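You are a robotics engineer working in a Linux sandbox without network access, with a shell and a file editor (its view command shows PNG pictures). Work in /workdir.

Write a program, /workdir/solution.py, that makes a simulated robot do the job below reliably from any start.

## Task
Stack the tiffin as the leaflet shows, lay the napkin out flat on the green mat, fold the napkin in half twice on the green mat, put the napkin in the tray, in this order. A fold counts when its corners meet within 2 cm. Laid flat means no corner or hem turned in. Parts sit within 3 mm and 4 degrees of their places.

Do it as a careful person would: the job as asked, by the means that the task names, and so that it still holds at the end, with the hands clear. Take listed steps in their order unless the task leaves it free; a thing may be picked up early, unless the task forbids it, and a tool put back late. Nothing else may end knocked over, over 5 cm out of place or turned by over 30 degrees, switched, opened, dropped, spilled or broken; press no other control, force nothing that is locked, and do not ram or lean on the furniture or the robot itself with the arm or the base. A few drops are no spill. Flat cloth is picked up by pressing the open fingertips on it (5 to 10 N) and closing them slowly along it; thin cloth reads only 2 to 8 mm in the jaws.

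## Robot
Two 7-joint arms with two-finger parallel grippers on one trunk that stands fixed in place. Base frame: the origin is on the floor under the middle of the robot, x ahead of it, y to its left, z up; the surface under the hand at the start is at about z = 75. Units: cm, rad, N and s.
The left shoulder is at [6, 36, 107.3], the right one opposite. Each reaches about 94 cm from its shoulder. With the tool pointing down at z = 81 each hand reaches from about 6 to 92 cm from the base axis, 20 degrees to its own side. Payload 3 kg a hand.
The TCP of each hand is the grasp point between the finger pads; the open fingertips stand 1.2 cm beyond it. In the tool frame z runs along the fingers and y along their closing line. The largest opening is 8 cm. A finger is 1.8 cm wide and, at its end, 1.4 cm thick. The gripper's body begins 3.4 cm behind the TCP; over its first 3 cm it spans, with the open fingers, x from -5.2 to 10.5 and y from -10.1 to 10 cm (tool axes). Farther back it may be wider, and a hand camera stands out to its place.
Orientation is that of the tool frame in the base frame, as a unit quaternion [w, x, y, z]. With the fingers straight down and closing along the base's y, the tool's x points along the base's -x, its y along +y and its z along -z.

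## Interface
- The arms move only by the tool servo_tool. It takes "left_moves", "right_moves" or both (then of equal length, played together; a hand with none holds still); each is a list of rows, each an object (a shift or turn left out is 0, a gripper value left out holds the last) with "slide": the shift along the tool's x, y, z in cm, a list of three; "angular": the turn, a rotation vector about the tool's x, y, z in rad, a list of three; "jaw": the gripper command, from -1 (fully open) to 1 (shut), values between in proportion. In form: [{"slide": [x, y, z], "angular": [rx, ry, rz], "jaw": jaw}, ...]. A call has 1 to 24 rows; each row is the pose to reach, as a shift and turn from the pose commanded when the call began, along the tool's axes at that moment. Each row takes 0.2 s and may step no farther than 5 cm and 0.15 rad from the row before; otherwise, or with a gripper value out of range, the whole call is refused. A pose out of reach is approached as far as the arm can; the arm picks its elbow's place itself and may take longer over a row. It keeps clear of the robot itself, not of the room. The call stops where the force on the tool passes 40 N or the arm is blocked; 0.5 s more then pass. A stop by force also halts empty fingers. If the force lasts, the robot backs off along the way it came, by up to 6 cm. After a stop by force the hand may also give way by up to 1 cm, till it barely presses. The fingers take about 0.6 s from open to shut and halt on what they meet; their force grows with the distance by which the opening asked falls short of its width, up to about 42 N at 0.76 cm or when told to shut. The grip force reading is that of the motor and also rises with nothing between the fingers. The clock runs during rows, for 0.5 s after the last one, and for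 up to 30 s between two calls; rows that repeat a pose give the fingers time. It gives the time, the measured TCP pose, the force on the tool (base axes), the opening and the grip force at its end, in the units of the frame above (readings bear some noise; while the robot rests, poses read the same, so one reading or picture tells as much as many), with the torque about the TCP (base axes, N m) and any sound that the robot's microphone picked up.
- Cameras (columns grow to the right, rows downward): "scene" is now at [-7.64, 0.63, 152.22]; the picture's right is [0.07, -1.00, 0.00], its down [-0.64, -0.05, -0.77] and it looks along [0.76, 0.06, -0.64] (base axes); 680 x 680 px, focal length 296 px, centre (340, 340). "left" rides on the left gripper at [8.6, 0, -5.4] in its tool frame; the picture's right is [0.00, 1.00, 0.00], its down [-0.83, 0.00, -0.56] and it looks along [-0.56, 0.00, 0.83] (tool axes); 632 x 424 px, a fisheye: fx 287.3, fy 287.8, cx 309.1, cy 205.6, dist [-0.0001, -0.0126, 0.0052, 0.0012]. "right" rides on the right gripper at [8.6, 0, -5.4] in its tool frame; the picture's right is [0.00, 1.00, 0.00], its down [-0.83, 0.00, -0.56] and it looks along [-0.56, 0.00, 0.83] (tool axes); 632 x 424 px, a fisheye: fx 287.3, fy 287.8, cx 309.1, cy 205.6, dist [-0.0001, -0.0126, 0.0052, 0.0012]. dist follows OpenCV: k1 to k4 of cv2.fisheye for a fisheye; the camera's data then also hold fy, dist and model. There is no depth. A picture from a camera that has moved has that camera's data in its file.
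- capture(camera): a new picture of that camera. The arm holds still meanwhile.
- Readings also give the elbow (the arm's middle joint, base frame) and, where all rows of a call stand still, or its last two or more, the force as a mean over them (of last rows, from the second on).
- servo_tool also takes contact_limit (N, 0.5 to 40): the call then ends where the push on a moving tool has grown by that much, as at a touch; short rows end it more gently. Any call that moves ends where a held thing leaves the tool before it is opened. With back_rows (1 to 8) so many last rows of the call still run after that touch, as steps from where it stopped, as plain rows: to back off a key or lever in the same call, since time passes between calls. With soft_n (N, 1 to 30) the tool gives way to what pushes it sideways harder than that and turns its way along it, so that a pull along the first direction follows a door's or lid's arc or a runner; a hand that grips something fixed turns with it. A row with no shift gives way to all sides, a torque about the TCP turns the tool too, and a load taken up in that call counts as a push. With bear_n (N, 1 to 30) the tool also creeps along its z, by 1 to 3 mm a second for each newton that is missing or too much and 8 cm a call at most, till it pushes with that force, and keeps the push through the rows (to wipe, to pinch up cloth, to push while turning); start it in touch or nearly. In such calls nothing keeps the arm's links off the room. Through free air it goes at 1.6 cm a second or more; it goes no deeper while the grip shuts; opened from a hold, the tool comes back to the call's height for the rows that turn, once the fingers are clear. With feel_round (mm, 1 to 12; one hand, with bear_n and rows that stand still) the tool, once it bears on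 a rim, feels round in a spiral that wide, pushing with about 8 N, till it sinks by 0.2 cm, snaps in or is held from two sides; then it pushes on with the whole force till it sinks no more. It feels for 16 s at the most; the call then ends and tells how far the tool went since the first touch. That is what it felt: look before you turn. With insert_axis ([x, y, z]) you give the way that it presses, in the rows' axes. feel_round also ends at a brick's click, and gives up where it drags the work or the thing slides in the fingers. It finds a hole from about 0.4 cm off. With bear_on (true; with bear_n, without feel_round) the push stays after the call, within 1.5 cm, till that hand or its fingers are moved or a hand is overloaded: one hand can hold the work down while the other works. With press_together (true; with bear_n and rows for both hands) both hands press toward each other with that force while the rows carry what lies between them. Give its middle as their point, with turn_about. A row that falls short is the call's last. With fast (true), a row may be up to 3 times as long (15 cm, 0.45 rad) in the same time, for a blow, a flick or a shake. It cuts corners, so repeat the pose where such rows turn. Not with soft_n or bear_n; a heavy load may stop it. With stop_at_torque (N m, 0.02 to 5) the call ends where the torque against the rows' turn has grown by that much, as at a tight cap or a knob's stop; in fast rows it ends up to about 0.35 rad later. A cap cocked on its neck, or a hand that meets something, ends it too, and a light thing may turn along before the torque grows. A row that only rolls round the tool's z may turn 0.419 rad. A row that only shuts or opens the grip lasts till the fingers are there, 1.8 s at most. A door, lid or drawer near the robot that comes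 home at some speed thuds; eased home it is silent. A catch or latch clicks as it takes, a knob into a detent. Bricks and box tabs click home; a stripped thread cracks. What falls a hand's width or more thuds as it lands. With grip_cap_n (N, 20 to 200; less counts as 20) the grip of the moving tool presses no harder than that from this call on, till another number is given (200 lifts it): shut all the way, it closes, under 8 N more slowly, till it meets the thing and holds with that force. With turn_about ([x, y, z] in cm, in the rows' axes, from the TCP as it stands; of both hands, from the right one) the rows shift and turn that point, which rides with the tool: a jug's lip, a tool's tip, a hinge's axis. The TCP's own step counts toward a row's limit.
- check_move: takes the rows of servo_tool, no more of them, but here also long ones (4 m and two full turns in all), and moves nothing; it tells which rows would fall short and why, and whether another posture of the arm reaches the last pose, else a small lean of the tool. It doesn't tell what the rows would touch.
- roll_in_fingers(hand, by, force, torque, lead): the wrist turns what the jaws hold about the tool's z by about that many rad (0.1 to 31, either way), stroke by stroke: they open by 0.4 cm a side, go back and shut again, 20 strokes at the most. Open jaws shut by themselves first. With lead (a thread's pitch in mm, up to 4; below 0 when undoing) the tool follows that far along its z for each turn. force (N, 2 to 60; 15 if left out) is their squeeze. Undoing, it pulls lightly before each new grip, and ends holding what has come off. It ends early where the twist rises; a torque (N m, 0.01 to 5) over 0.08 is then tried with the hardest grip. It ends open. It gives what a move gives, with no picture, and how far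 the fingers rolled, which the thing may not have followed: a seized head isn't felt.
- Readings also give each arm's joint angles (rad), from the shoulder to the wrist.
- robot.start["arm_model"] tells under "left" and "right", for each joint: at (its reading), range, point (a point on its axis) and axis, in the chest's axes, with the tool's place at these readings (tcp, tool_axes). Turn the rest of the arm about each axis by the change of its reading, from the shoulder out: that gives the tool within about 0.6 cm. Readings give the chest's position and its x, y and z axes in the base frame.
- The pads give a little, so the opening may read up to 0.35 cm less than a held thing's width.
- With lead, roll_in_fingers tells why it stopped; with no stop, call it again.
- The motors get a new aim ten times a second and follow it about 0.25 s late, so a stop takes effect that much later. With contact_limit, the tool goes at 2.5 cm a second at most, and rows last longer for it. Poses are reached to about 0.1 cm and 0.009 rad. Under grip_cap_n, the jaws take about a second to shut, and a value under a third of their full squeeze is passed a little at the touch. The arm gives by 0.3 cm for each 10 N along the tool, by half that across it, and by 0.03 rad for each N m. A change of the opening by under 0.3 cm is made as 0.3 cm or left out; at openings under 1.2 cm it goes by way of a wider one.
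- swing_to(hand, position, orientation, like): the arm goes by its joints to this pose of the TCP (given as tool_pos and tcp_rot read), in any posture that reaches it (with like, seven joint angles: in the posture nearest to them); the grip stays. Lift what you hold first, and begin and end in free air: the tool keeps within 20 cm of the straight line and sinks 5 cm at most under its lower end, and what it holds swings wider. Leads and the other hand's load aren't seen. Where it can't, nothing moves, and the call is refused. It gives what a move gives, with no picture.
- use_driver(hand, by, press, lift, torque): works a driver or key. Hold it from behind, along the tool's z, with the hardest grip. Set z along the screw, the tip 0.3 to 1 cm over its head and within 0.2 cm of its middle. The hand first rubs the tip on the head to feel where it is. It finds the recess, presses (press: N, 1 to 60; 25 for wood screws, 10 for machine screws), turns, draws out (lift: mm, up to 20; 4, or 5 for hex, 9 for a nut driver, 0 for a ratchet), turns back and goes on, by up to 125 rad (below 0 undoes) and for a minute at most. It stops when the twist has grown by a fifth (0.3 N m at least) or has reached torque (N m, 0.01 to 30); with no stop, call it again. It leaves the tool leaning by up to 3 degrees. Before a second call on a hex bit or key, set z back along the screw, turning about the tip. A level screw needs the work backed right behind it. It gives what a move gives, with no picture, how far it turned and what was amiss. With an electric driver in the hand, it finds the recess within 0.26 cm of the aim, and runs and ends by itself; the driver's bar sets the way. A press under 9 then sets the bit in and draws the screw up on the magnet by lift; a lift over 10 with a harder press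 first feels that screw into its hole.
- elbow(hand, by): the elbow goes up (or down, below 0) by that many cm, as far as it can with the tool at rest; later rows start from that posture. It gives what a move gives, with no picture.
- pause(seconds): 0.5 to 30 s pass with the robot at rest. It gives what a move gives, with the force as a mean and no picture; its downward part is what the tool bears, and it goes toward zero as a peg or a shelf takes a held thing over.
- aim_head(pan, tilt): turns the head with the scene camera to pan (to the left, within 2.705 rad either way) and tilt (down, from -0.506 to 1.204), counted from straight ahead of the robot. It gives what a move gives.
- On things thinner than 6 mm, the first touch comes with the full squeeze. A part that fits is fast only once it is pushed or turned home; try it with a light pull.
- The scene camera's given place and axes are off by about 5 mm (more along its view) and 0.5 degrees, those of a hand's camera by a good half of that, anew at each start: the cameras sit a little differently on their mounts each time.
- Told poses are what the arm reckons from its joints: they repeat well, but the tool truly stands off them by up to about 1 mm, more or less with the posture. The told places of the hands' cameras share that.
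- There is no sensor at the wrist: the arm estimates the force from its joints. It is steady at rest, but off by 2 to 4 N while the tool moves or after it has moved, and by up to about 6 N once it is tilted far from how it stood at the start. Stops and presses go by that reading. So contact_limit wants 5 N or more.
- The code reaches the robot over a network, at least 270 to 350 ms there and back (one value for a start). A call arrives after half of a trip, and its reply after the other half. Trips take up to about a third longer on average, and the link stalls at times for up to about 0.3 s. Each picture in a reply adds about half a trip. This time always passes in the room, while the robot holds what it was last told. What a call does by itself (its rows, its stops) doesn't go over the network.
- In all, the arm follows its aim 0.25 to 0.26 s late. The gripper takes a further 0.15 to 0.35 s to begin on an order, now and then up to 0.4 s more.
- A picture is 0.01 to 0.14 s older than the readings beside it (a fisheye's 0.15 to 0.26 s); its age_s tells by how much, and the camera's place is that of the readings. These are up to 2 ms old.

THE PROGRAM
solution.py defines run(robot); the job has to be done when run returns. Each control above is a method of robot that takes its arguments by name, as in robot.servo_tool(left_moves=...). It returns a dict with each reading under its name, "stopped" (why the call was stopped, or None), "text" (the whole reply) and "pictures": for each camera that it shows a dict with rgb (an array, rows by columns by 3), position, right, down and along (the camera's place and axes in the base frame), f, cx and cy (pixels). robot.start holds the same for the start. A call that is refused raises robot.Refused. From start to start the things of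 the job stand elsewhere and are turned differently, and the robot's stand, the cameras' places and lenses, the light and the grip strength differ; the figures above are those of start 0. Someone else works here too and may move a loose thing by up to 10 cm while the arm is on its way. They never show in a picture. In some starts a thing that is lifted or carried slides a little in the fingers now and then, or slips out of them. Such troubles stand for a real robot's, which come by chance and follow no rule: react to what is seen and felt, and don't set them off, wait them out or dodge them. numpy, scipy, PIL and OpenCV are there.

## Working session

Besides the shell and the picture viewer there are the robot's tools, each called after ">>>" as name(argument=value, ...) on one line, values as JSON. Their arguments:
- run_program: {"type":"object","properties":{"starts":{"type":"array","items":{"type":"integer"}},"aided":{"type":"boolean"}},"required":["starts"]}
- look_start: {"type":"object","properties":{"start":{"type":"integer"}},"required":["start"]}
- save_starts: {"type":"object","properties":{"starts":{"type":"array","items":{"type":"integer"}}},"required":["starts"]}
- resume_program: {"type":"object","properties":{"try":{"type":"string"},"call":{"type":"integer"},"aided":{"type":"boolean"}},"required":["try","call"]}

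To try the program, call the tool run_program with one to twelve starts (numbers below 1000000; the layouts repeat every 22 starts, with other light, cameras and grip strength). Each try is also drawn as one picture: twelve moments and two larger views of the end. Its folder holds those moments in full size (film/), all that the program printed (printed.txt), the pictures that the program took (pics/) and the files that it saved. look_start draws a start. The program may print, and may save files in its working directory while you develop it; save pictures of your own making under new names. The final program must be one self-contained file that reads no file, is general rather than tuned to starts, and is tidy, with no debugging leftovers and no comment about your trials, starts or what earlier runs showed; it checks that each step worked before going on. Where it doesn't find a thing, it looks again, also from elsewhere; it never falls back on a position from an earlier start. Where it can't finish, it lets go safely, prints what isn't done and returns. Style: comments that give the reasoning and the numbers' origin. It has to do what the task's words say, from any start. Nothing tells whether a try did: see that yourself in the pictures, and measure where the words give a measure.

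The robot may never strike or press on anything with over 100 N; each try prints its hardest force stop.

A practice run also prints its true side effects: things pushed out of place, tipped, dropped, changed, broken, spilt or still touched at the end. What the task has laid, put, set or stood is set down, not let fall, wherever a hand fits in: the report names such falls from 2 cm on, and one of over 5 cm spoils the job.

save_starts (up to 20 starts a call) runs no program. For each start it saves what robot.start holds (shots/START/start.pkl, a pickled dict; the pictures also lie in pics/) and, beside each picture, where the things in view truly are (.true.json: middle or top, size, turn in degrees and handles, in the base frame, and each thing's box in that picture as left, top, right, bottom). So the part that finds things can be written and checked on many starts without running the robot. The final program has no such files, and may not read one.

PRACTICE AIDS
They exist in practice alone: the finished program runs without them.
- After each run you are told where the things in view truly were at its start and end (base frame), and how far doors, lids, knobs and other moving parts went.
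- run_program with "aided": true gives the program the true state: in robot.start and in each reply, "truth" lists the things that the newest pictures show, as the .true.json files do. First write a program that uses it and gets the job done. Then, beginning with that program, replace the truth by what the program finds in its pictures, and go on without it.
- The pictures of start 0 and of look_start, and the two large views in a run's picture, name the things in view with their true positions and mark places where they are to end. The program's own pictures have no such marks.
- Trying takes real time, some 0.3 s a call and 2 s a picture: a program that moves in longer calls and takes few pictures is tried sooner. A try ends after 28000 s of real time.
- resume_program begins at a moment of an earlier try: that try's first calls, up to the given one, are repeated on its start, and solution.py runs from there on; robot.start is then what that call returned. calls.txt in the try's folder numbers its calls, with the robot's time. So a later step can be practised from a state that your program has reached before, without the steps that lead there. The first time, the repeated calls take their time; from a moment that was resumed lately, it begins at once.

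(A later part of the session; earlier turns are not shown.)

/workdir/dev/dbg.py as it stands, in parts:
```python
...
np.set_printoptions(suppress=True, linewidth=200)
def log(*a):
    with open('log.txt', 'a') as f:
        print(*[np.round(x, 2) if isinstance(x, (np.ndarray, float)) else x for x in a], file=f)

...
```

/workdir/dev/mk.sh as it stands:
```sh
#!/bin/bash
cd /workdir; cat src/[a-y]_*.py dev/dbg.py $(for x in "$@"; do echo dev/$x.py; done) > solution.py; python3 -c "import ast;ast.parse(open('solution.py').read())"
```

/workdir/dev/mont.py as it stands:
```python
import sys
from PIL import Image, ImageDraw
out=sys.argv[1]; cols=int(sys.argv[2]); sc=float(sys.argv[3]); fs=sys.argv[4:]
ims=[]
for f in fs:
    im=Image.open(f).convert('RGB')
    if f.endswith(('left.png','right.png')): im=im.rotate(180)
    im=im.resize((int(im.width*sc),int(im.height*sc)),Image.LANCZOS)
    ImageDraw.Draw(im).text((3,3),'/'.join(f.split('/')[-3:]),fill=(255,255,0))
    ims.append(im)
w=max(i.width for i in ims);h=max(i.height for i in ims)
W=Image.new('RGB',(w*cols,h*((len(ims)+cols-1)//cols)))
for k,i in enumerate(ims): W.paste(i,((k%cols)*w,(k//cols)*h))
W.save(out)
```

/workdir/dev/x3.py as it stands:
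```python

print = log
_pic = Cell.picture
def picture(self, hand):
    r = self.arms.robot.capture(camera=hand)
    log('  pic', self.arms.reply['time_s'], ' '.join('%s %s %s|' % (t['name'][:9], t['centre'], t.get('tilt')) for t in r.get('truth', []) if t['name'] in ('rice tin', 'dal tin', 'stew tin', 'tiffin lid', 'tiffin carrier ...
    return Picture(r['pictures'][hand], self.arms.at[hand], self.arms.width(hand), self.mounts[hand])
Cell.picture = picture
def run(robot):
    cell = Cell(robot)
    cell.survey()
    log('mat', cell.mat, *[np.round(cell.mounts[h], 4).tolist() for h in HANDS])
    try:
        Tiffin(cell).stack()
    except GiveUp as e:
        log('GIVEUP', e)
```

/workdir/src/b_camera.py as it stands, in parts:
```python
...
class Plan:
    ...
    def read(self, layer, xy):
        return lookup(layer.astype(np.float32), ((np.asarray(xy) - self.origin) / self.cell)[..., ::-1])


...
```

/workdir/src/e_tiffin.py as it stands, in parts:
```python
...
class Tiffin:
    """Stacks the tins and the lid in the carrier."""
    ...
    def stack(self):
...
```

>>> run_program(starts=[0,1,12,19,25,28,31,36], aided=true)

```text
start 0: the program crashed; ended at 7 s after 3 calls; force stops 0; side effects: none; picture: runs/040_start0/film.png
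truly, at the start (base frame, cm): rice tin middle [54.9, 39.4, 77.3], turned -90.0 degrees; dal tin middle [72.2, 27.0, 77.3], turned -91.0 degrees; stew tin middle [66.4, 43.2, 77.3], turned -89.0 degrees; tiffin lid middle [85.0, 38.6, 76.7], turned -87.0 degrees; napkin middle [84.3, -33.9, 76.7], its own corners [[83.0, -24.0, 75.3], [88.5, -30.8, 75.1], [91.6, -40.3, 75.1], [76.8, -33.1, 75.1]], 26% lying open; green mat top [66.5, 2.5, 75.2], turned 90.0 degrees; tray top [56.5, -30.0, 75.5], turned -106.0 degrees; tiffin carrier middle [58.7, 27.0, 82.0], turned -90.0 degrees; tray middle [56.5, -30.0, 76.4], turned -106.0 degrees; spice scoop middle [59.0, 58.0, 75.5], turned -20.0 degrees; salt cup middle [58.0, 66.5, 77.0], turned -90.0 degrees
truly, at the end (base frame, cm): rice tin middle [54.9, 39.4, 77.3], turned -90.0 degrees; dal tin middle [72.2, 27.0, 77.3], turned -91.0 degrees; stew tin middle [66.4, 43.2, 77.3], turned -89.0 degrees; tiffin lid middle [85.0, 38.6, 76.7], turned -87.0 degrees; napkin middle [84.3, -33.9, 76.7], its own corners [[83.0, -24.0, 75.3], [88.5, -30.8, 75.1], [91.6, -40.3, 75.1], [76.8, -33.1, 75.1]], 26% lying open; green mat top [66.5, 2.5, 75.2], turned 90.0 degrees; tray top [56.5, -30.0, 75.5], turned -106.0 degrees; tiffin carrier middle [58.7, 27.0, 82.0], turned -90.0 degrees; tiffin leaflet middle [93.7, 4.5, 88.3], turned -90.0 degrees; tray middle [56.5, -30.0, 76.4], turned -106.0 degrees
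Traceback (most recent call last):
  File "solution.py", line 781, in run
    cell.survey()
    ~~~~~~~~~~~^^
  File "solution.py", line 496, in survey
    mat = rough_mat(self.look(hand, (64, y), 38, back=14))
                    ~~~~~~~~~^^^^^^^^^^^^^^^^^^^^^^^^^^^^
  File "solution.py", line 491, in look
    return self.picture(hand)
           ~~~~~~~~~~~~^^^^^^
  File "solution.py", line 776, in picture
    log('  pic', self.arms.reply['time_s'], ' '.join('%s %s %s|' % (t['name'][:9], t['centre'], t.get('tilt')) for t in r.get('truth', []) if t['name'] in ('rice tin', 'dal tin', 'stew tin', 'tiffin lid', 'tiffin carrier') and 'centre' in t))
    ~~~^^^^^^^^^^^^^^^^^^^^^^^^^^^^^^^^^^^^^^^^^^^^^^^^^^^^^^^^^^^^^^^^^^^^^^^^^^^^^^^^^^^^^^^^^^^^^^^^^^^^^^^^^^^^^^^^^^^^^^^^^^^^^^^^^^^^^^^^^^^^^^^^^^^^^^^^^^^^^^^^^^^^^^^^^^^^^^^^^^^^^^^^^^^^^^^^^^^^^^^^^^^^^^^^^^^^^^^^^^^^^^^^^^^^^^^^^^^
  File "solution.py", line 743, in log
    print(*[np.round(x, 2) if isinstance(x, (np.ndarray, float)) else x for x in a], file=f)
    ~~~~~^^^^^^^^^^^^^^^^^^^^^^^^^^^^^^^^^^^^^^^^^^^^^^^^^^^^^^^^^^^^^^^^^^^^^^^^^^^^^^^^^^^
TypeError: log() got an unexpected keyword argument 'file'

start 1: the program crashed; ended at 6 s after 3 calls; force stops 0; side effects: none; picture: runs/040_start1/film.png
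truly, at the start (base frame, cm): rice tin middle [45.2, 27.4, 77.3], turned -92.0 degrees; dal tin middle [71.8, 16.8, 77.3], turned -92.0 degrees; stew tin middle [69.9, 31.5, 77.3], turned -76.0 degrees; tiffin lid middle [84.2, 28.3, 76.7], turned -78.0 degrees; napkin middle [84.4, -43.9, 76.7], its own corners [[83.0, -34.0, 75.3], [88.5, -40.8, 75.1], [91.6, -50.3, 75.1], [76.8, -43.1, 75.1]], 26% lying open; green mat top [66.6, -7.5, 75.2], turned 90.0 degrees; tray top [60.5, -39.4, 75.5], turned -93.0 degrees; tiffin carrier middle [58.7, 17.0, 82.0], turned -90.0 degrees; tray middle [60.5, -39.4, 76.4], turned -93.0 degrees; tiffin leaflet middle [93.7, -5.5, 88.3], turned -90.0 degrees; spice scoop middle [59.0, 48.0, 75.5], turned -20.0 degrees
truly, at the end (base frame, cm): rice tin middle [45.2, 27.4, 77.3], turned -92.0 degrees; dal tin middle [71.8, 16.8, 77.3], turned -92.0 degrees; stew tin middle [69.9, 31.5, 77.3], turned -76.0 degrees; tiffin lid middle [84.2, 28.3, 76.7], turned -78.0 degrees; napkin middle [84.4, -43.9, 76.7], its own corners [[83.0, -34.0, 75.3], [88.5, -40.8, 75.1], [91.6, -50.3, 75.1], [76.8, -43.1, 75.1]], 26% lying open; green mat top [66.6, -7.5, 75.2], turned 90.0 degrees; tray top [60.5, -39.4, 75.5], turned -93.0 degrees; tiffin carrier middle [58.7, 17.0, 82.0], turned -90.0 degrees; tray middle [60.5, -39.4, 76.4], turned -93.0 degrees; tiffin leaflet middle [93.7, -5.5, 88.3], turned -90.0 degrees
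Traceback (most recent call last):
  File "solution.py", line 781, in run
    cell.survey()
    ~~~~~~~~~~~^^
  File "solution.py", line 496, in survey
    mat = rough_mat(self.look(hand, (64, y), 38, back=14))
                    ~~~~~~~~~^^^^^^^^^^^^^^^^^^^^^^^^^^^^
  File "solution.py", line 491, in look
    return self.picture(hand)
           ~~~~~~~~~~~~^^^^^^
  File "solution.py", line 776, in picture
    log('  pic', self.arms.reply['time_s'], ' '.join('%s %s %s|' % (t['name'][:9], t['centre'], t.get('tilt')) for t in r.get('truth', []) if t['name'] in ('rice tin', 'dal tin', 'stew tin', 'tiffin lid', 'tiffin carrier') and 'centre' in t))
    ~~~^^^^^^^^^^^^^^^^^^^^^^^^^^^^^^^^^^^^^^^^^^^^^^^^^^^^^^^^^^^^^^^^^^^^^^^^^^^^^^^^^^^^^^^^^^^^^^^^^^^^^^^^^^^^^^^^^^^^^^^^^^^^^^^^^^^^^^^^^^^^^^^^^^^^^^^^^^^^^^^^^^^^^^^^^^^^^^^^^^^^^^^^^^^^^^^^^^^^^^^^^^^^^^^^^^^^^^^^^^^^^^^^^^^^^^^^^^^
  File "solution.py", line 743, in log
    print(*[np.round(x, 2) if isinstance(x, (np.ndarray, float)) else x for x in a], file=f)
    ~~~~~^^^^^^^^^^^^^^^^^^^^^^^^^^^^^^^^^^^^^^^^^^^^^^^^^^^^^^^^^^^^^^^^^^^^^^^^^^^^^^^^^^^
TypeError: log() got an unexpected keyword argument 'file'

start 12: the program crashed; ended at 7 s after 3 calls; force stops 0; side effects: none; picture: runs/040_start12/film.png
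truly, at the start (base frame, cm): rice tin middle [45.5, 41.8, 77.3], turned -103.0 degrees; dal tin middle [72.0, 36.9, 77.3], turned -94.0 degrees; stew tin middle [65.0, 52.2, 77.3], turned -55.0 degrees; tiffin lid middle [85.8, 45.4, 76.7], turned -125.0 degrees; napkin middle [84.3, -23.9, 76.7], its own corners [[83.0, -14.0, 75.3], [88.5, -20.9, 75.1], [91.6, -30.3, 75.1], [76.7, -23.1, 75.1]], 26% lying open; green mat top [66.5, 12.5, 75.2], turned 90.0 degrees; tray top [57.9, -19.8, 75.5], turned -97.0 degrees; tray middle [57.9, -19.8, 76.4], turned -97.0 degrees; tiffin carrier middle [58.7, 37.0, 82.0], turned -90.0 degrees
truly, at the end (base frame, cm): rice tin middle [45.5, 41.8, 77.3], turned -103.0 degrees; dal tin middle [72.0, 36.9, 77.3], turned -94.0 degrees; stew tin middle [65.0, 52.2, 77.3], turned -55.0 degrees; tiffin lid middle [85.8, 45.4, 76.7], turned -125.0 degrees; napkin middle [84.3, -23.9, 76.7], its own corners [[83.0, -14.0, 75.3], [88.5, -20.9, 75.1], [91.6, -30.3, 75.1], [76.7, -23.1, 75.1]], 26% lying open; green mat top [66.5, 12.5, 75.2], turned 90.0 degrees; tray top [57.9, -19.8, 75.5], turned -97.0 degrees; tiffin carrier middle [58.7, 37.0, 82.0], turned -90.0 degrees; tiffin leaflet middle [93.7, 14.5, 88.3], turned -90.0 degrees; tray middle [57.9, -19.8, 76.4], turned -97.0 degrees
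Traceback (most recent call last):
  File "solution.py", line 781, in run
    cell.survey()
    ~~~~~~~~~~~^^
  File "solution.py", line 496, in survey
    mat = rough_mat(self.look(hand, (64, y), 38, back=14))
                    ~~~~~~~~~^^^^^^^^^^^^^^^^^^^^^^^^^^^^
  File "solution.py", line 491, in look
    return self.picture(hand)
           ~~~~~~~~~~~~^^^^^^
  File "solution.py", line 776, in picture
    log('  pic', self.arms.reply['time_s'], ' '.join('%s %s %s|' % (t['name'][:9], t['centre'], t.get('tilt')) for t in r.get('truth', []) if t['name'] in ('rice tin', 'dal tin', 'stew tin', 'tiffin lid', 'tiffin carrier') and 'centre' in t))
    ~~~^^^^^^^^^^^^^^^^^^^^^^^^^^^^^^^^^^^^^^^^^^^^^^^^^^^^^^^^^^^^^^^^^^^^^^^^^^^^^^^^^^^^^^^^^^^^^^^^^^^^^^^^^^^^^^^^^^^^^^^^^^^^^^^^^^^^^^^^^^^^^^^^^^^^^^^^^^^^^^^^^^^^^^^^^^^^^^^^^^^^^^^^^^^^^^^^^^^^^^^^^^^^^^^^^^^^^^^^^^^^^^^^^^^^^^^^^^^
  File "solution.py", line 743, in log
    print(*[np.round(x, 2) if isinstance(x, (np.ndarray, float)) else x for x in a], file=f)
    ~~~~~^^^^^^^^^^^^^^^^^^^^^^^^^^^^^^^^^^^^^^^^^^^^^^^^^^^^^^^^^^^^^^^^^^^^^^^^^^^^^^^^^^^
TypeError: log() got an unexpected keyword argument 'file'

start 19: the program crashed; ended at 9 s after 3 calls; force stops 0; side effects: none; picture: runs/040_start19/film.png
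truly, at the start (base frame, cm): rice tin middle [54.1, 61.7, 77.3], turned -89.0 degrees; dal tin middle [72.5, 47.0, 77.3], turned -90.0 degrees; stew tin middle [66.6, 62.6, 77.3], turned -98.0 degrees; tiffin lid middle [79.9, 61.8, 76.7], turned -96.0 degrees; napkin middle [84.3, -13.9, 76.7], its own corners [[83.0, -4.0, 75.3], [88.5, -10.8, 75.1], [91.6, -20.3, 75.1], [76.8, -13.1, 75.1]], 26% lying open; green mat top [66.5, 22.5, 75.2], turned 90.0 degrees; tray top [54.8, -12.6, 75.5], turned -121.0 degrees; tray middle [54.8, -12.6, 76.4], turned -121.0 degrees; spice scoop middle [59.0, 78.0, 75.5], turned -20.0 degrees; salt cup middle [58.0, 86.5, 77.0], turned -90.0 degrees
truly, at the end (base frame, cm): rice tin middle [54.1, 61.7, 77.3], turned -89.0 degrees; dal tin middle [72.5, 47.0, 77.3], turned -90.0 degrees; stew tin middle [66.6, 62.6, 77.3], turned -98.0 degrees; tiffin lid middle [79.9, 61.8, 76.7], turned -96.0 degrees; napkin middle [84.3, -13.9, 76.7], its own corners [[83.0, -4.0, 75.3], [88.5, -10.8, 75.1], [91.6, -20.3, 75.1], [76.8, -13.1, 75.1]], 26% lying open; green mat top [66.5, 22.5, 75.2], turned 90.0 degrees; tray top [54.8, -12.6, 75.5], turned -121.0 degrees; tray middle [54.8, -12.6, 76.4], turned -121.0 degrees; tiffin leaflet middle [93.1, 24.2, 88.3], turned -88.0 degrees
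Traceback (most recent call last):
  File "solution.py", line 781, in run
    cell.survey()
    ~~~~~~~~~~~^^
  File "solution.py", line 496, in survey
    mat = rough_mat(self.look(hand, (64, y), 38, back=14))
                    ~~~~~~~~~^^^^^^^^^^^^^^^^^^^^^^^^^^^^
  File "solution.py", line 491, in look
    return self.picture(hand)
           ~~~~~~~~~~~~^^^^^^
  File "solution.py", line 776, in picture
    log('  pic', self.arms.reply['time_s'], ' '.join('%s %s %s|' % (t['name'][:9], t['centre'], t.get('tilt')) for t in r.get('truth', []) if t['name'] in ('rice tin', 'dal tin', 'stew tin', 'tiffin lid', 'tiffin carrier') and 'centre' in t))
    ~~~^^^^^^^^^^^^^^^^^^^^^^^^^^^^^^^^^^^^^^^^^^^^^^^^^^^^^^^^^^^^^^^^^^^^^^^^^^^^^^^^^^^^^^^^^^^^^^^^^^^^^^^^^^^^^^^^^^^^^^^^^^^^^^^^^^^^^^^^^^^^^^^^^^^^^^^^^^^^^^^^^^^^^^^^^^^^^^^^^^^^^^^^^^^^^^^^^^^^^^^^^^^^^^^^^^^^^^^^^^^^^^^^^^^^^^^^^^^
  File "solution.py", line 743, in log
    print(*[np.round(x, 2) if isinstance(x, (np.ndarray, float)) else x for x in a], file=f)
    ~~~~~^^^^^^^^^^^^^^^^^^^^^^^^^^^^^^^^^^^^^^^^^^^^^^^^^^^^^^^^^^^^^^^^^^^^^^^^^^^^^^^^^^^
TypeError: log() got an unexpected keyword argument 'file'

start 25: the program crashed; ended at 7 s after 3 calls; force stops 0; side effects: none; picture: runs/040_start25/film.png
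truly, at the start (base frame, cm): rice tin middle [53.2, 43.3, 77.3], turned -68.0 degrees; dal tin middle [71.3, 28.1, 77.3], turned -91.0 degrees; stew tin middle [69.2, 44.3, 77.3], turned -98.0 degrees; tiffin lid middle [86.0, 34.3, 76.7], turned -83.0 degrees; napkin middle [84.3, -33.9, 76.7], its own corners [[83.0, -24.0, 75.3], [88.5, -30.8, 75.1], [91.6, -40.3, 75.1], [76.8, -33.1, 75.1]], 26% lying open; green mat top [66.5, 2.5, 75.2], turned 90.0 degrees; tray top [59.9, -28.2, 75.5], turned -92.0 degrees; tray middle [59.9, -28.2, 76.4], turned -92.0 degrees; tiffin carrier middle [58.7, 27.0, 82.0], turned -90.0 degrees
truly, at the end (base frame, cm): rice tin middle [53.2, 43.3, 77.3], turned -68.0 degrees; dal tin middle [71.3, 28.1, 77.3], turned -91.0 degrees; stew tin middle [69.2, 44.3, 77.3], turned -98.0 degrees; tiffin lid middle [86.0, 34.3, 76.7], turned -83.0 degrees; napkin middle [84.3, -33.9, 76.7], its own corners [[83.0, -24.0, 75.3], [88.5, -30.8, 75.1], [91.6, -40.3, 75.1], [76.8, -33.1, 75.1]], 26% lying open; green mat top [66.5, 2.5, 75.2], turned 90.0 degrees; tray top [59.9, -28.2, 75.5], turned -92.0 degrees; tiffin carrier middle [58.7, 27.0, 82.0], turned -90.0 degrees; tiffin leaflet middle [93.7, 4.5, 88.3], turned -90.0 degrees
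Traceback (most recent call last):
  File "solution.py", line 781, in run
    cell.survey()
    ~~~~~~~~~~~^^
  File "solution.py", line 496, in survey
    mat = rough_mat(self.look(hand, (64, y), 38, back=14))
                    ~~~~~~~~~^^^^^^^^^^^^^^^^^^^^^^^^^^^^
  File "solution.py", line 491, in look
    return self.picture(hand)
           ~~~~~~~~~~~~^^^^^^
  File "solution.py", line 776, in picture
    log('  pic', self.arms.reply['time_s'], ' '.join('%s %s %s|' % (t['name'][:9], t['centre'], t.get('tilt')) for t in r.get('truth', []) if t['name'] in ('rice tin', 'dal tin', 'stew tin', 'tiffin lid', 'tiffin carrier') and 'centre' in t))
    ~~~^^^^^^^^^^^^^^^^^^^^^^^^^^^^^^^^^^^^^^^^^^^^^^^^^^^^^^^^^^^^^^^^^^^^^^^^^^^^^^^^^^^^^^^^^^^^^^^^^^^^^^^^^^^^^^^^^^^^^^^^^^^^^^^^^^^^^^^^^^^^^^^^^^^^^^^^^^^^^^^^^^^^^^^^^^^^^^^^^^^^^^^^^^^^^^^^^^^^^^^^^^^^^^^^^^^^^^^^^^^^^^^^^^^^^^^^^^^
  File "solution.py", line 743, in log
    print(*[np.round(x, 2) if isinstance(x, (np.ndarray, float)) else x for x in a], file=f)
    ~~~~~^^^^^^^^^^^^^^^^^^^^^^^^^^^^^^^^^^^^^^^^^^^^^^^^^^^^^^^^^^^^^^^^^^^^^^^^^^^^^^^^^^^
TypeError: log() got an unexpected keyword argument 'file'

start 28: the program crashed; ended at 7 s after 3 calls; force stops 0; side effects: none; picture: runs/040_start28/film.png
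truly, at the start (base frame, cm): rice tin middle [54.4, 50.8, 77.3], turned -113.0 degrees; dal tin middle [72.6, 37.0, 77.3], turned -90.0 degrees; stew tin middle [68.7, 54.4, 77.3], turned -95.0 degrees; tiffin lid middle [86.0, 46.7, 76.7], turned -118.0 degrees; napkin middle [84.3, -23.9, 76.7], its own corners [[83.0, -14.0, 75.3], [88.5, -20.9, 75.1], [91.6, -30.3, 75.1], [76.7, -23.1, 75.1]], 26% lying open; green mat top [66.5, 12.5, 75.2], turned 90.0 degrees; tray top [58.6, -17.7, 75.5], turned -87.0 degrees; tiffin carrier middle [58.7, 37.0, 82.0], turned -90.0 degrees; tray middle [58.6, -17.7, 76.4], turned -87.0 degrees; spice scoop middle [59.1, 68.0, 75.5], turned -20.0 degrees
truly, at the end (base frame, cm): rice tin middle [54.4, 50.8, 77.3], turned -113.0 degrees; dal tin middle [72.6, 37.0, 77.3], turned -90.0 degrees; stew tin middle [68.7, 54.4, 77.3], turned -95.0 degrees; tiffin lid middle [86.0, 46.7, 76.7], turned -118.0 degrees; napkin middle [84.3, -23.9, 76.7], its own corners [[83.0, -14.0, 75.3], [88.5, -20.9, 75.1], [91.6, -30.3, 75.1], [76.7, -23.1, 75.1]], 26% lying open; green mat top [66.5, 12.5, 75.2], turned 90.0 degrees; tray top [58.6, -17.7, 75.5], turned -87.0 degrees; tiffin carrier middle [58.7, 37.0, 82.0], turned -90.0 degrees; tiffin leaflet middle [92.9, 15.7, 88.3], turned -88.0 degrees; tray middle [58.6, -17.7, 76.4], turned -87.0 degrees
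Traceback (most recent call last):
  File "solution.py", line 781, in run
    cell.survey()
    ~~~~~~~~~~~^^
  File "solution.py", line 496, in survey
    mat = rough_mat(self.look(hand, (64, y), 38, back=14))
                    ~~~~~~~~~^^^^^^^^^^^^^^^^^^^^^^^^^^^^
  File "solution.py", line 491, in look
    return self.picture(hand)
           ~~~~~~~~~~~~^^^^^^
  File "solution.py", line 776, in picture
    log('  pic', self.arms.reply['time_s'], ' '.join('%s %s %s|' % (t['name'][:9], t['centre'], t.get('tilt')) for t in r.get('truth', []) if t['name'] in ('rice tin', 'dal tin', 'stew tin', 'tiffin lid', 'tiffin carrier') and 'centre' in t))
    ~~~^^^^^^^^^^^^^^^^^^^^^^^^^^^^^^^^^^^^^^^^^^^^^^^^^^^^^^^^^^^^^^^^^^^^^^^^^^^^^^^^^^^^^^^^^^^^^^^^^^^^^^^^^^^^^^^^^^^^^^^^^^^^^^^^^^^^^^^^^^^^^^^^^^^^^^^^^^^^^^^^^^^^^^^^^^^^^^^^^^^^^^^^^^^^^^^^^^^^^^^^^^^^^^^^^^^^^^^^^^^^^^^^^^^^^^^^^^^
  File "solution.py", line 743, in log
    print(*[np.round(x, 2) if isinstance(x, (np.ndarray, float)) else x for x in a], file=f)
    ~~~~~^^^^^^^^^^^^^^^^^^^^^^^^^^^^^^^^^^^^^^^^^^^^^^^^^^^^^^^^^^^^^^^^^^^^^^^^^^^^^^^^^^^
TypeError: log() got an unexpected keyword argument 'file'

start 31: the program crashed; ended at 7 s after 3 calls; force stops 0; side effects: none; picture: runs/040_start31/film.png
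truly, at the start (base frame, cm): rice tin middle [54.0, 51.2, 77.3], turned -81.0 degrees; dal tin middle [71.9, 36.9, 77.3], turned -95.0 degrees; stew tin middle [67.6, 55.0, 77.3], turned -85.0 degrees; tiffin lid middle [86.3, 44.0, 76.7], turned -101.0 degrees; napkin middle [84.3, -23.9, 76.7], its own corners [[83.0, -14.0, 75.3], [88.5, -20.8, 75.1], [91.6, -30.3, 75.1], [76.8, -23.1, 75.1]], 26% lying open; green mat top [66.5, 12.5, 75.2], turned 90.0 degrees; tray top [60.3, -21.1, 75.5], turned -99.0 degrees; tray middle [60.3, -21.1, 76.4], turned -99.0 degrees; tiffin carrier middle [58.7, 37.0, 82.0], turned -90.0 degrees
truly, at the end (base frame, cm): rice tin middle [54.0, 51.2, 77.3], turned -81.0 degrees; dal tin middle [71.9, 36.9, 77.3], turned -95.0 degrees; stew tin middle [67.6, 55.0, 77.3], turned -85.0 degrees; tiffin lid middle [86.3, 44.0, 76.7], turned -101.0 degrees; napkin middle [84.3, -23.9, 76.7], its own corners [[83.0, -14.0, 75.3], [88.5, -20.8, 75.1], [91.6, -30.3, 75.1], [76.8, -23.1, 75.1]], 26% lying open; green mat top [66.5, 12.5, 75.2], turned 90.0 degrees; tray top [60.3, -21.1, 75.5], turned -99.0 degrees; tiffin carrier middle [58.7, 37.0, 82.0], turned -90.0 degrees; tiffin leaflet middle [93.7, 14.5, 88.3], turned -90.0 degrees; tray middle [60.3, -21.1, 76.4], turned -99.0 degrees
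Traceback (most recent call last):
  File "solution.py", line 781, in run
    cell.survey()
    ~~~~~~~~~~~^^
  File "solution.py", line 496, in survey
    mat = rough_mat(self.look(hand, (64, y), 38, back=14))
                    ~~~~~~~~~^^^^^^^^^^^^^^^^^^^^^^^^^^^^
  File "solution.py", line 491, in look
    return self.picture(hand)
           ~~~~~~~~~~~~^^^^^^
  File "solution.py", line 776, in picture
    log('  pic', self.arms.reply['time_s'], ' '.join('%s %s %s|' % (t['name'][:9], t['centre'], t.get('tilt')) for t in r.get('truth', []) if t['name'] in ('rice tin', 'dal tin', 'stew tin', 'tiffin lid', 'tiffin carrier') and 'centre' in t))
    ~~~^^^^^^^^^^^^^^^^^^^^^^^^^^^^^^^^^^^^^^^^^^^^^^^^^^^^^^^^^^^^^^^^^^^^^^^^^^^^^^^^^^^^^^^^^^^^^^^^^^^^^^^^^^^^^^^^^^^^^^^^^^^^^^^^^^^^^^^^^^^^^^^^^^^^^^^^^^^^^^^^^^^^^^^^^^^^^^^^^^^^^^^^^^^^^^^^^^^^^^^^^^^^^^^^^^^^^^^^^^^^^^^^^^^^^^^^^^^
  File "solution.py", line 743, in log
    print(*[np.round(x, 2) if isinstance(x, (np.ndarray, float)) else x for x in a], file=f)
    ~~~~~^^^^^^^^^^^^^^^^^^^^^^^^^^^^^^^^^^^^^^^^^^^^^^^^^^^^^^^^^^^^^^^^^^^^^^^^^^^^^^^^^^^
TypeError: log() got an unexpected keyword argument 'file'

start 36: the program crashed; ended at 6 s after 3 calls; force stops 0; side effects: none; picture: runs/040_start36/film.png
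truly, at the start (base frame, cm): rice tin middle [49.9, 41.2, 77.3], turned -125.0 degrees; dal tin middle [72.5, 27.0, 77.3], turned -90.0 degrees; stew tin middle [68.5, 40.7, 77.3], turned -85.0 degrees; tiffin lid middle [83.7, 33.0, 76.7], turned -85.0 degrees; napkin middle [84.3, -33.9, 76.7], its own corners [[83.0, -24.0, 75.3], [88.5, -30.8, 75.1], [91.6, -40.3, 75.1], [76.8, -33.1, 75.1]], 26% lying open; green mat top [66.5, 2.5, 75.2], turned 90.0 degrees; tray top [60.8, -32.6, 75.5], turned -77.0 degrees; tiffin carrier middle [58.7, 27.0, 82.0], turned -90.0 degrees; tray middle [60.8, -32.6, 76.4], turned -77.0 degrees
truly, at the end (base frame, cm): rice tin middle [49.9, 41.2, 77.3], turned -125.0 degrees; dal tin middle [72.5, 27.0, 77.3], turned -90.0 degrees; stew tin middle [68.5, 40.7, 77.3], turned -85.0 degrees; tiffin lid middle [83.7, 33.0, 76.7], turned -85.0 degrees; napkin middle [84.3, -33.9, 76.7], its own corners [[83.0, -24.0, 75.3], [88.5, -30.8, 75.1], [91.6, -40.3, 75.1], [76.8, -33.1, 75.1]], 26% lying open; green mat top [66.5, 2.5, 75.2], turned 90.0 degrees; tray top [60.8, -32.6, 75.5], turned -77.0 degrees; tiffin carrier middle [58.7, 27.0, 82.0], turned -90.0 degrees; tiffin leaflet middle [92.9, 5.2, 88.3], turned -90.0 degrees; tray middle [60.8, -32.6, 76.4], turned -77.0 degrees
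Traceback (most recent call last):
  File "solution.py", line 781, in run
    cell.survey()
    ~~~~~~~~~~~^^
  File "solution.py", line 496, in survey
    mat = rough_mat(self.look(hand, (64, y), 38, back=14))
                    ~~~~~~~~~^^^^^^^^^^^^^^^^^^^^^^^^^^^^
  File "solution.py", line 491, in look
    return self.picture(hand)
           ~~~~~~~~~~~~^^^^^^
  File "solution.py", line 776, in picture
    log('  pic', self.arms.reply['time_s'], ' '.join('%s %s %s|' % (t['name'][:9], t['centre'], t.get('tilt')) for t in r.get('truth', []) if t['name'] in ('rice tin', 'dal tin', 'stew tin', 'tiffin lid', 'tiffin carrier') and 'centre' in t))
    ~~~^^^^^^^^^^^^^^^^^^^^^^^^^^^^^^^^^^^^^^^^^^^^^^^^^^^^^^^^^^^^^^^^^^^^^^^^^^^^^^^^^^^^^^^^^^^^^^^^^^^^^^^^^^^^^^^^^^^^^^^^^^^^^^^^^^^^^^^^^^^^^^^^^^^^^^^^^^^^^^^^^^^^^^^^^^^^^^^^^^^^^^^^^^^^^^^^^^^^^^^^^^^^^^^^^^^^^^^^^^^^^^^^^^^^^^^^^^^
  File "solution.py", line 743, in log
    print(*[np.round(x, 2) if isinstance(x, (np.ndarray, float)) else x for x in a], file=f)
    ~~~~~^^^^^^^^^^^^^^^^^^^^^^^^^^^^^^^^^^^^^^^^^^^^^^^^^^^^^^^^^^^^^^^^^^^^^^^^^^^^^^^^^^^
TypeError: log() got an unexpected keyword argument 'file'
```

```bash
cd /workdir && python3 - <<'E'
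s=open('dev/dbg.py').read()
s=s.replace("""        print(*[np.round(x, 2) if isinstance(x, (np.ndarray, float)) else x for x in a], file=f)""","""        f.write(' '.join(str(_r(x)) for x in a).replace('array', '') + '\\n')""")
s=s.replace("def log(*a):","""def _r(x):
    if isinstance(x, (np.ndarray, np.floating, float)): return np.round(x, 2)
    if isinstance(x, dict): return {k: _r(v) for k, v in x.items()}
    if isinstance(x, (tuple, list)): return '(' + ' '.join(str(_r(v)) for v in x) + ')'
    return x
def run(robot):
    import traceback
    try:
        main(robot)
    except GiveUp as e:
        log('GIVEUP', e)
    except Exception:
        log('CRASH', traceback.format_exc()[-900:])
def log(*a):""")
open('dev/dbg.py','w').write(s)
s=open('dev/x3.py').read()
s=s.replace('def run(','def main(').replace("""    try:
        Tiffin(cell).stack()
    except GiveUp as e:
        log('GIVEUP', e)
""","    Tiffin(cell).stack()\n")
open('dev/x3.py','w').write(s)
E
dev/mk.sh x3
```

```text
(no output)
```

>>> run_program(starts=[0,19], aided=true)

```text
start 0: the program ran to its end; ended at 221 s after 108 calls; force stops 0; side effects: none; picture: runs/041_start0/film.png
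truly, at the start (base frame, cm): rice tin middle [54.9, 39.4, 77.3], turned -90.0 degrees; dal tin middle [72.2, 27.0, 77.3], turned -91.0 degrees; stew tin middle [66.4, 43.2, 77.3], turned -89.0 degrees; tiffin lid middle [85.0, 38.6, 76.7], turned -87.0 degrees; napkin middle [84.3, -33.9, 76.7], its own corners [[83.0, -24.0, 75.3], [88.5, -30.8, 75.1], [91.6, -40.3, 75.1], [76.8, -33.1, 75.1]], 26% lying open; green mat top [66.5, 2.5, 75.2], turned 90.0 degrees; tray top [56.5, -30.0, 75.5], turned -106.0 degrees; tiffin carrier middle [58.7, 27.0, 82.0], turned -90.0 degrees; tray middle [56.5, -30.0, 76.4], turned -106.0 degrees; spice scoop middle [59.0, 58.0, 75.5], turned -20.0 degrees; salt cup middle [58.0, 66.5, 77.0], turned -90.0 degrees
truly, at the end (base frame, cm): rice tin middle [57.6, 27.3, 77.6], turned -116.0 degrees; dal tin middle [57.6, 27.2, 81.5], turned -9.0 degrees; stew tin middle [57.5, 27.3, 85.6], turned -104.0 degrees; tiffin lid middle [57.9, 26.9, 89.0], turned -50.0 degrees; napkin middle [84.3, -33.9, 76.7], its own corners [[83.0, -24.0, 75.3], [88.5, -30.8, 75.1], [91.6, -40.3, 75.1], [76.8, -33.1, 75.1]], 26% lying open; green mat top [66.5, 2.5, 75.2], turned 90.0 degrees; tray top [56.5, -30.0, 75.5], turned -106.0 degrees; tiffin carrier middle [58.3, 27.1, 82.0], turned -107.0 degrees; spice scoop middle [59.0, 58.0, 75.5], turned -20.0 degrees; tiffin leaflet middle [93.7, 4.5, 88.3], turned -90.0 degrees; tray middle [56.5, -30.0, 76.4], turned -106.0 degrees; salt cup middle [58.0, 66.5, 77.0], turned -90.0 degrees

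start 19: the program ran to its end; ended at 240 s after 122 calls; force stops 0; side effects: none; picture: runs/041_start19/film.png
truly, at the start (base frame, cm): rice tin middle [54.1, 61.7, 77.3], turned -89.0 degrees; dal tin middle [72.5, 47.0, 77.3], turned -90.0 degrees; stew tin middle [66.6, 62.6, 77.3], turned -98.0 degrees; tiffin lid middle [79.9, 61.8, 76.7], turned -96.0 degrees; napkin middle [84.3, -13.9, 76.7], its own corners [[83.0, -4.0, 75.3], [88.5, -10.8, 75.1], [91.6, -20.3, 75.1], [76.8, -13.1, 75.1]], 26% lying open; green mat top [66.5, 22.5, 75.2], turned 90.0 degrees; tray top [54.8, -12.6, 75.5], turned -121.0 degrees; tray middle [54.8, -12.6, 76.4], turned -121.0 degrees; spice scoop middle [59.0, 78.0, 75.5], turned -20.0 degrees; salt cup middle [58.0, 86.5, 77.0], turned -90.0 degrees
truly, at the end (base frame, cm): rice tin middle [48.9, 44.8, 88.0], turned -106.0 degrees; dal tin middle [58.0, 29.0, 77.5], turned 178.0 degrees; stew tin middle [48.6, 43.5, 91.8], turned -113.0 degrees; tiffin lid middle [70.1, 48.9, 77.1], turned -85.0 degrees; napkin middle [84.3, -13.9, 76.7], its own corners [[83.0, -4.0, 75.3], [88.5, -10.8, 75.1], [91.6, -20.3, 75.1], [76.8, -13.1, 75.1]], 26% lying open; green mat top [66.5, 22.5, 75.2], turned 90.0 degrees; tray top [54.8, -12.6, 75.5], turned -121.0 degrees; tiffin carrier middle [49.3, 44.7, 82.0], turned -114.0 degrees; spice scoop middle [59.0, 78.0, 75.5], turned -20.0 degrees; tiffin leaflet middle [93.1, 24.2, 88.3], turned -88.0 degrees; salt cup middle [58.0, 86.5, 77.0], turned -90.0 degrees
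```

```bash
cd /workdir; for r in runs/041*; do echo $r; grep -v '^  pic' $r/log.txt | cut -c1-220; done
```

```text
runs/041_start0
mat [66.63  2.64  0.   32.4  34.87] (-0.2 0.1 -0.3 0.0 0.0 0.0) (0.17 0.2 -0.36 -0.0 -0.0 -0.0)
carrier 0.44 [58.15 27.08] 0.02
parts {'dal tin': ([72.23, 27.24]), 'stew tin': ([66.43, 43.24]), 'rice tin': ([54.98, 39.39]), 'lid': ([85.08, 38.69])}
hover rice tin 0.36 [54.93 39.44] [54.98 39.39] ([50.52 37.91 79.2  -1.25  0.   -0.  ] [53.45 26.99 79.5  -1.55  0.   -0.  ])
held rice tin 0.27 [58.39 26.99 97.3 ] [58.3  27.08 97.38] [-0.  0.]
axis 0.34 [58.1  27.08] [58.15 27.08]
seat rice tin [53.32 27.14 89.39 -1.55 -0.    0.01] [53.35 27.08 79.58 -1.55  0.   -0.  ]
seat rice tin [53.39 27.09 89.16 -1.55 -0.   -0.  ] [53.35 27.08 79.58 -1.55  0.   -0.  ]
seat rice tin [53.6  27.12 89.1  -1.55 -0.   -0.  ] [53.35 27.08 79.58 -1.55  0.   -0.  ]
seat rice tin [53.07 27.1  89.29 -1.55  0.    0.  ] [53.35 27.08 79.58 -1.55  0.   -0.  ]
seat rice tin [53.33 27.25 89.07 -1.55  0.    0.  ] [53.35 27.08 79.58 -1.55  0.   -0.  ]
seat rice tin [53.39 26.86 88.45 -1.55 -0.   -0.  ] [53.35 27.08 79.58 -1.55  0.   -0.  ]
   !! 106.2 ['heard: thud']
sits rice tin 0.34 [57.83 26.98 78.11] [58.15 27.08 79.85] [-0.45  0.08]
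hover dal tin 0.47 [72.08 27.09] [72.23 27.24] ([71.89 31.93 79.2  -3.07 -0.   -0.  ] [53.45 26.99 83.4  -1.55  0.   -0.  ])
held dal tin 0.36 [58.67 26.69 96.74] [58.15 27.08 97.27] [ 0.   -0.01]
axis 0.24 [57.9  27.38] [58.15 27.08]
seat dal tin [52.97 27.37 90.81 -1.55  0.    0.  ] [52.93 27.38 83.93 -1.55  0.   -0.  ]
seat dal tin [52.9  27.38 90.86 -1.55 -0.   -0.  ] [52.93 27.38 83.93 -1.55  0.   -0.  ]
seat dal tin [53.11 27.37 90.83 -1.56 -0.   -0.  ] [52.93 27.38 83.93 -1.55  0.   -0.  ]
seat dal tin [52.73 27.37 90.78 -1.55  0.    0.  ] [52.93 27.38 83.93 -1.55  0.   -0.  ]
seat dal tin [52.93 27.7  90.77 -1.55  0.    0.  ] [52.93 27.38 83.93 -1.55  0.   -0.  ]
seat dal tin [52.93 27.11 88.47 -1.56 -0.   -0.  ] [52.93 27.38 83.93 -1.55  0.   -0.  ]
sits dal tin 0.49 [57.83 27.43 83.46] [58.15 27.08 83.75] [0.03 0.02]
hover stew tin 0.46 [66.43 43.14] [66.43 43.24] ([61.74 42.95 79.2  -1.51  0.   -0.  ] [53.45 26.99 87.3  -1.55  0.   -0.  ])
held stew tin 0.35 [59.26 26.39 96.34] [58.19 27.12 97.27] [-0.01 -0.03]
axis 0.29 [57.8  27.43] [58.15 27.08]
seat stew tin [52.38 27.69 88.03 -1.55  0.01 -0.  ] [52.37 27.72 88.23 -1.55  0.   -0.  ]
sits stew tin 0.32 [56.94 28.97 88.07] [58.15 27.08 87.65] [-0.17  0.19]
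hover lid 0.5 [85.23 38.59] [85.08 38.69] ([85.08 38.69 78.   -0.6   0.17 -0.11] [58.15 27.08 90.    0.02  0.2   0.  ])
held lid 0.46 [58.13 27.18 94.86] [58.11 27.13 94.77] [0.01 0.  ]
axis 0.18 [58.8  27.48] [58.15 27.08]
seat lid [58.18 27.12 90.27  0.02  0.2   0.  ] [58.12 27.03 89.91  0.02  0.2   0.  ]
seat lid [58.13 26.9  90.62  0.02  0.2   0.01] [58.12 27.03 89.91  0.02  0.2   0.  ]
seat lid [58.34 27.   90.25  0.02  0.19  0.  ] [58.12 27.03 89.91  0.02  0.2   0.  ]
seat lid [57.8  27.1  90.83  0.02  0.2   0.  ] [58.12 27.03 89.91  0.02  0.2   0.  ]
seat lid [58.22 27.23 90.71  0.03  0.2   0.  ] [58.12 27.03 89.91  0.02  0.2   0.  ]
seat lid [58.1  26.84 90.54  0.02  0.2   0.  ] [58.12 27.03 89.91  0.02  0.2   0.  ]
sits lid 0.54 [58.02 27.01 88.18] [58.15 27.08 87.8 ] [0.08 0.05]
runs/041_start19
mat [66.56 22.48  0.   32.31 34.8 ] (-0.11 0.28 -0.58 0.01 -0.0 -0.0) (-0.08 0.17 -0.37 0.0 0.0 -0.0)
carrier 0.39 [58.07 47.04] -0.0
parts {'dal tin': ([72.51, 47.08]), 'rice tin': ([54.16, 61.68]), 'stew tin': ([66.61, 62.48]), 'lid': ([79.81, 61.83])}
hover rice tin 0.36 [54.01 61.58] [54.16 61.68] ([49.47 61.4  79.2  -1.51  0.   -0.  ] [53.37 47.04 79.5  -1.57 -0.   -0.  ])
held rice tin 0.25 [58.75 46.51 96.72] [57.98 47.02 97.34] [-0.07 -0.02]
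axis 0.29 [57.97 46.99] [58.07 47.04]
seat rice tin [52.62 47.59 90.28 -1.57  0.01  0.  ] [52.6  47.56 80.12 -1.57 -0.   -0.  ]
seat rice tin [52.53 47.58 90.24 -1.57 -0.01 -0.  ] [52.6  47.56 80.12 -1.57 -0.   -0.  ]
seat rice tin [52.91 47.59 90.23 -1.57  0.    0.01] [52.6  47.56 80.12 -1.57 -0.   -0.  ]
seat rice tin [52.34 47.53 90.1  -1.57 -0.   -0.01] [52.6  47.56 80.12 -1.57 -0.   -0.  ]
seat rice tin [52.6  47.75 90.31 -1.57 -0.   -0.  ] [52.6  47.56 80.12 -1.57 -0.   -0.  ]
seat rice tin [52.62 47.4  89.98 -1.57 -0.   -0.  ] [52.6  47.56 80.12 -1.57 -0.   -0.  ]
sits rice tin 0.19 [56.74 48.49 76.51] [58.07 47.04 79.85] [0.01 0.17]
hover dal tin 0.43 [72.36 46.98] [72.51 47.08] ([72.85 42.39 79.2  -3.07 -0.   -0.  ] [53.37 47.04 83.4   1.57  0.    0.  ])
held dal tin 0.36 [58.49 47.59 96.75] [58.11 47.06 97.3 ] [ 0.   -0.01]
axis 0.09 [59.37 46.34] [58.07 47.04]
seat dal tin [52.96 46.44 93.74  1.57  0.01 -0.  ] [53.   46.52 83.95  1.57  0.    0.  ]
seat dal tin [52.96 46.55 93.81  1.57 -0.01  0.  ] [53.   46.52 83.95  1.57  0.    0.  ]
seat dal tin [53.32 46.51 93.73  1.57  0.   -0.  ] [53.   46.52 83.95  1.57  0.    0.  ]
seat dal tin [52.72 46.57 93.71  1.57  0.   -0.  ] [53.   46.52 83.95  1.57  0.    0.  ]
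seat dal tin [52.99 46.71 93.77  1.57  0.   -0.  ] [53.   46.52 83.95  1.57  0.    0.  ]
seat dal tin [53.02 46.36 93.7   1.58  0.   -0.  ] [53.   46.52 83.95  1.57  0.    0.  ]
sits dal tin 0.22 [57.5  45.2  82.75] [58.07 47.04 83.75] [-0.25  0.12]
hover stew tin 0.45 [66.61 62.43] [66.61 62.48] ([61.92 62.2  79.2  -1.51  0.   -0.  ] [53.37 47.04 87.3  -1.57 -0.   -0.  ])
held stew tin 0.31 [58.72 46.31 96.67] [58.05 47.   97.27] [-0.01 -0.01]
axis 0.09 [57.47 46.94] [58.07 47.04]
seat stew tin [52.76 47.69 93.6  -1.58  0.01  0.01] [52.71 47.74 87.9  -1.57 -0.   -0.  ]
seat stew tin [52.72 47.7  93.89 -1.57 -0.01 -0.  ] [52.71 47.74 87.9  -1.57 -0.   -0.  ]
seat stew tin [52.93 47.77 93.77 -1.57 -0.    0.  ] [52.71 47.74 87.9  -1.57 -0.   -0.  ]
seat stew tin [52.45 47.71 93.67 -1.57 -0.01 -0.01] [52.71 47.74 87.9  -1.57 -0.   -0.  ]
seat stew tin [52.68 48.02 93.7  -1.57  0.    0.01] [52.71 47.74 87.9  -1.57 -0.   -0.  ]
seat stew tin [52.75 47.56 93.82 -1.58 -0.   -0.  ] [52.71 47.74 87.9  -1.57 -0.   -0.  ]
sits stew tin 0.23 [59.09 47.32 88.45] [58.07 47.04 87.65] [-0.16 -0.5 ]
hover lid 0.6 [79.96 61.73] [79.81 61.83] ([79.81 61.83 78.   -0.34  0.   -0.  ] [58.07 47.04 90.   -0.    0.   -0.  ])
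held lid 0.48 [57.97 47.2  94.99] [58.03 47.22 94.85] [0.   0.03]
axis 0.1 [59.52 48.49] [58.07 47.04]
seat lid [58.27 47.03 92.06  0.    0.    0.  ] [58.13 47.06 89.86 -0.    0.   -0.  ]
seat lid [58.16 47.09 92.13 -0.01  0.    0.  ] [58.13 47.06 89.86 -0.    0.   -0.  ]
seat lid [58.3  47.04 91.89  0.   -0.   -0.  ] [58.13 47.06 89.86 -0.    0.   -0.  ]
seat lid [57.99 47.08 92.04  0.   -0.   -0.  ] [58.13 47.06 89.86 -0.    0.   -0.  ]
seat lid [58.08 47.24 92.03 -0.01  0.01  0.  ] [58.13 47.06 89.86 -0.    0.   -0.  ]
seat lid [58.13 46.83 91.94 -0.   -0.   -0.  ] [58.13 47.06 89.86 -0.    0.   -0.  ]
   !! 237.7 ['heard: thud']
sits lid 0.25 [57.82 48.36 89.11] [58.07 47.04 87.8 ] [-0.14  0.04]
```

```bash
cd /workdir; grep -A1 -B1 '^held\|^sits' runs/041_start0/log.txt | grep 'pic' | cut -c1-230 | head -6; grep -n "" runs/041_start0/calls.txt | sed -n '36,46p' | cut -c1-200; ls runs/041_start0/pics | grep png | tr '\n' ' '; rm -f v/a.png; python3 dev/mont.py v/a.png 3 0.8 $(ls runs/041_start0/pics/*left.png | sed -n '10,15p')
```

```text
  pic 79.7 rice tin [58.3, 27.1, 95.1] 1| dal tin [72.2, 27.0, 77.3] 0| stew tin [66.4, 43.2, 77.3] 0| tiffin li [85.0, 38.6, 76.7] 0| tiffin ca [58.7, 27.0, 82.0] 0|
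  pic 108.3 rice tin [57.8, 27.3, 77.6] 0| dal tin [72.2, 27.0, 77.3] 0| stew tin [66.4, 43.2, 77.3] 0| tiffin li [85.0, 38.6, 76.7] 0| tiffin ca [58.5, 27.2, 82.0] 0|
  pic 113.6 rice tin [57.8, 27.3, 77.6] 0| dal tin [72.2, 27.0, 77.3] 0| stew tin [66.4, 43.2, 77.3] 0| tiffin li [85.0, 38.6, 76.7] 0| tiffin ca [58.5, 27.2, 82.0] 0|
  pic 123.6 rice tin [57.8, 27.3, 77.6] 0| dal tin [58.1, 27.1, 95.0] 0| stew tin [66.4, 43.2, 77.3] 0| tiffin li [85.0, 38.6, 76.7] 0| tiffin ca [58.5, 27.2, 82.0] 0|
  pic 152.4 rice tin [57.7, 27.6, 77.6] 0| dal tin [57.7, 27.6, 81.6] 2| stew tin [66.4, 43.2, 77.3] 0| tiffin li [85.0, 38.6, 76.7] 0| tiffin ca [58.3, 27.4, 82.0] 0|
  pic 156.2 rice tin [57.7, 27.6, 77.6] 0| dal tin [57.7, 27.6, 81.6] 2| stew tin [66.4, 43.2, 77.3] 0| tiffin li [85.0, 38.6, 76.7] 0| tiffin ca [58.3, 27.4, 82.0] 0|
36:36 87.3 s servo_tool
37:37 88.6 s servo_tool
38:38 90.6 s servo_tool
39:39 91.9 s servo_tool
40:40 93.8 s servo_tool
41:41 95.1 s servo_tool
42:42 96.8 s servo_tool
43:43 98.0 s servo_tool
44:44 99.9 s servo_tool
45:45 101.2 s servo_tool
46:46 103.5 s servo_tool
000_left.png 000_right.png 000_scene.png 004_left.png 006_left.png 009_left.png 011_left.png 014_left.png 018_right.png 021_right.png 023_right.png 026_right.png 030_left.png 033_left.png 035_left.png 038_left.png 043_left.png 065_left.png 068_left.png 073_left.png 093_left.png 096_left.png 101_left.png 108_left.png 110_left.png 115_left.png 135_left.png 
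```

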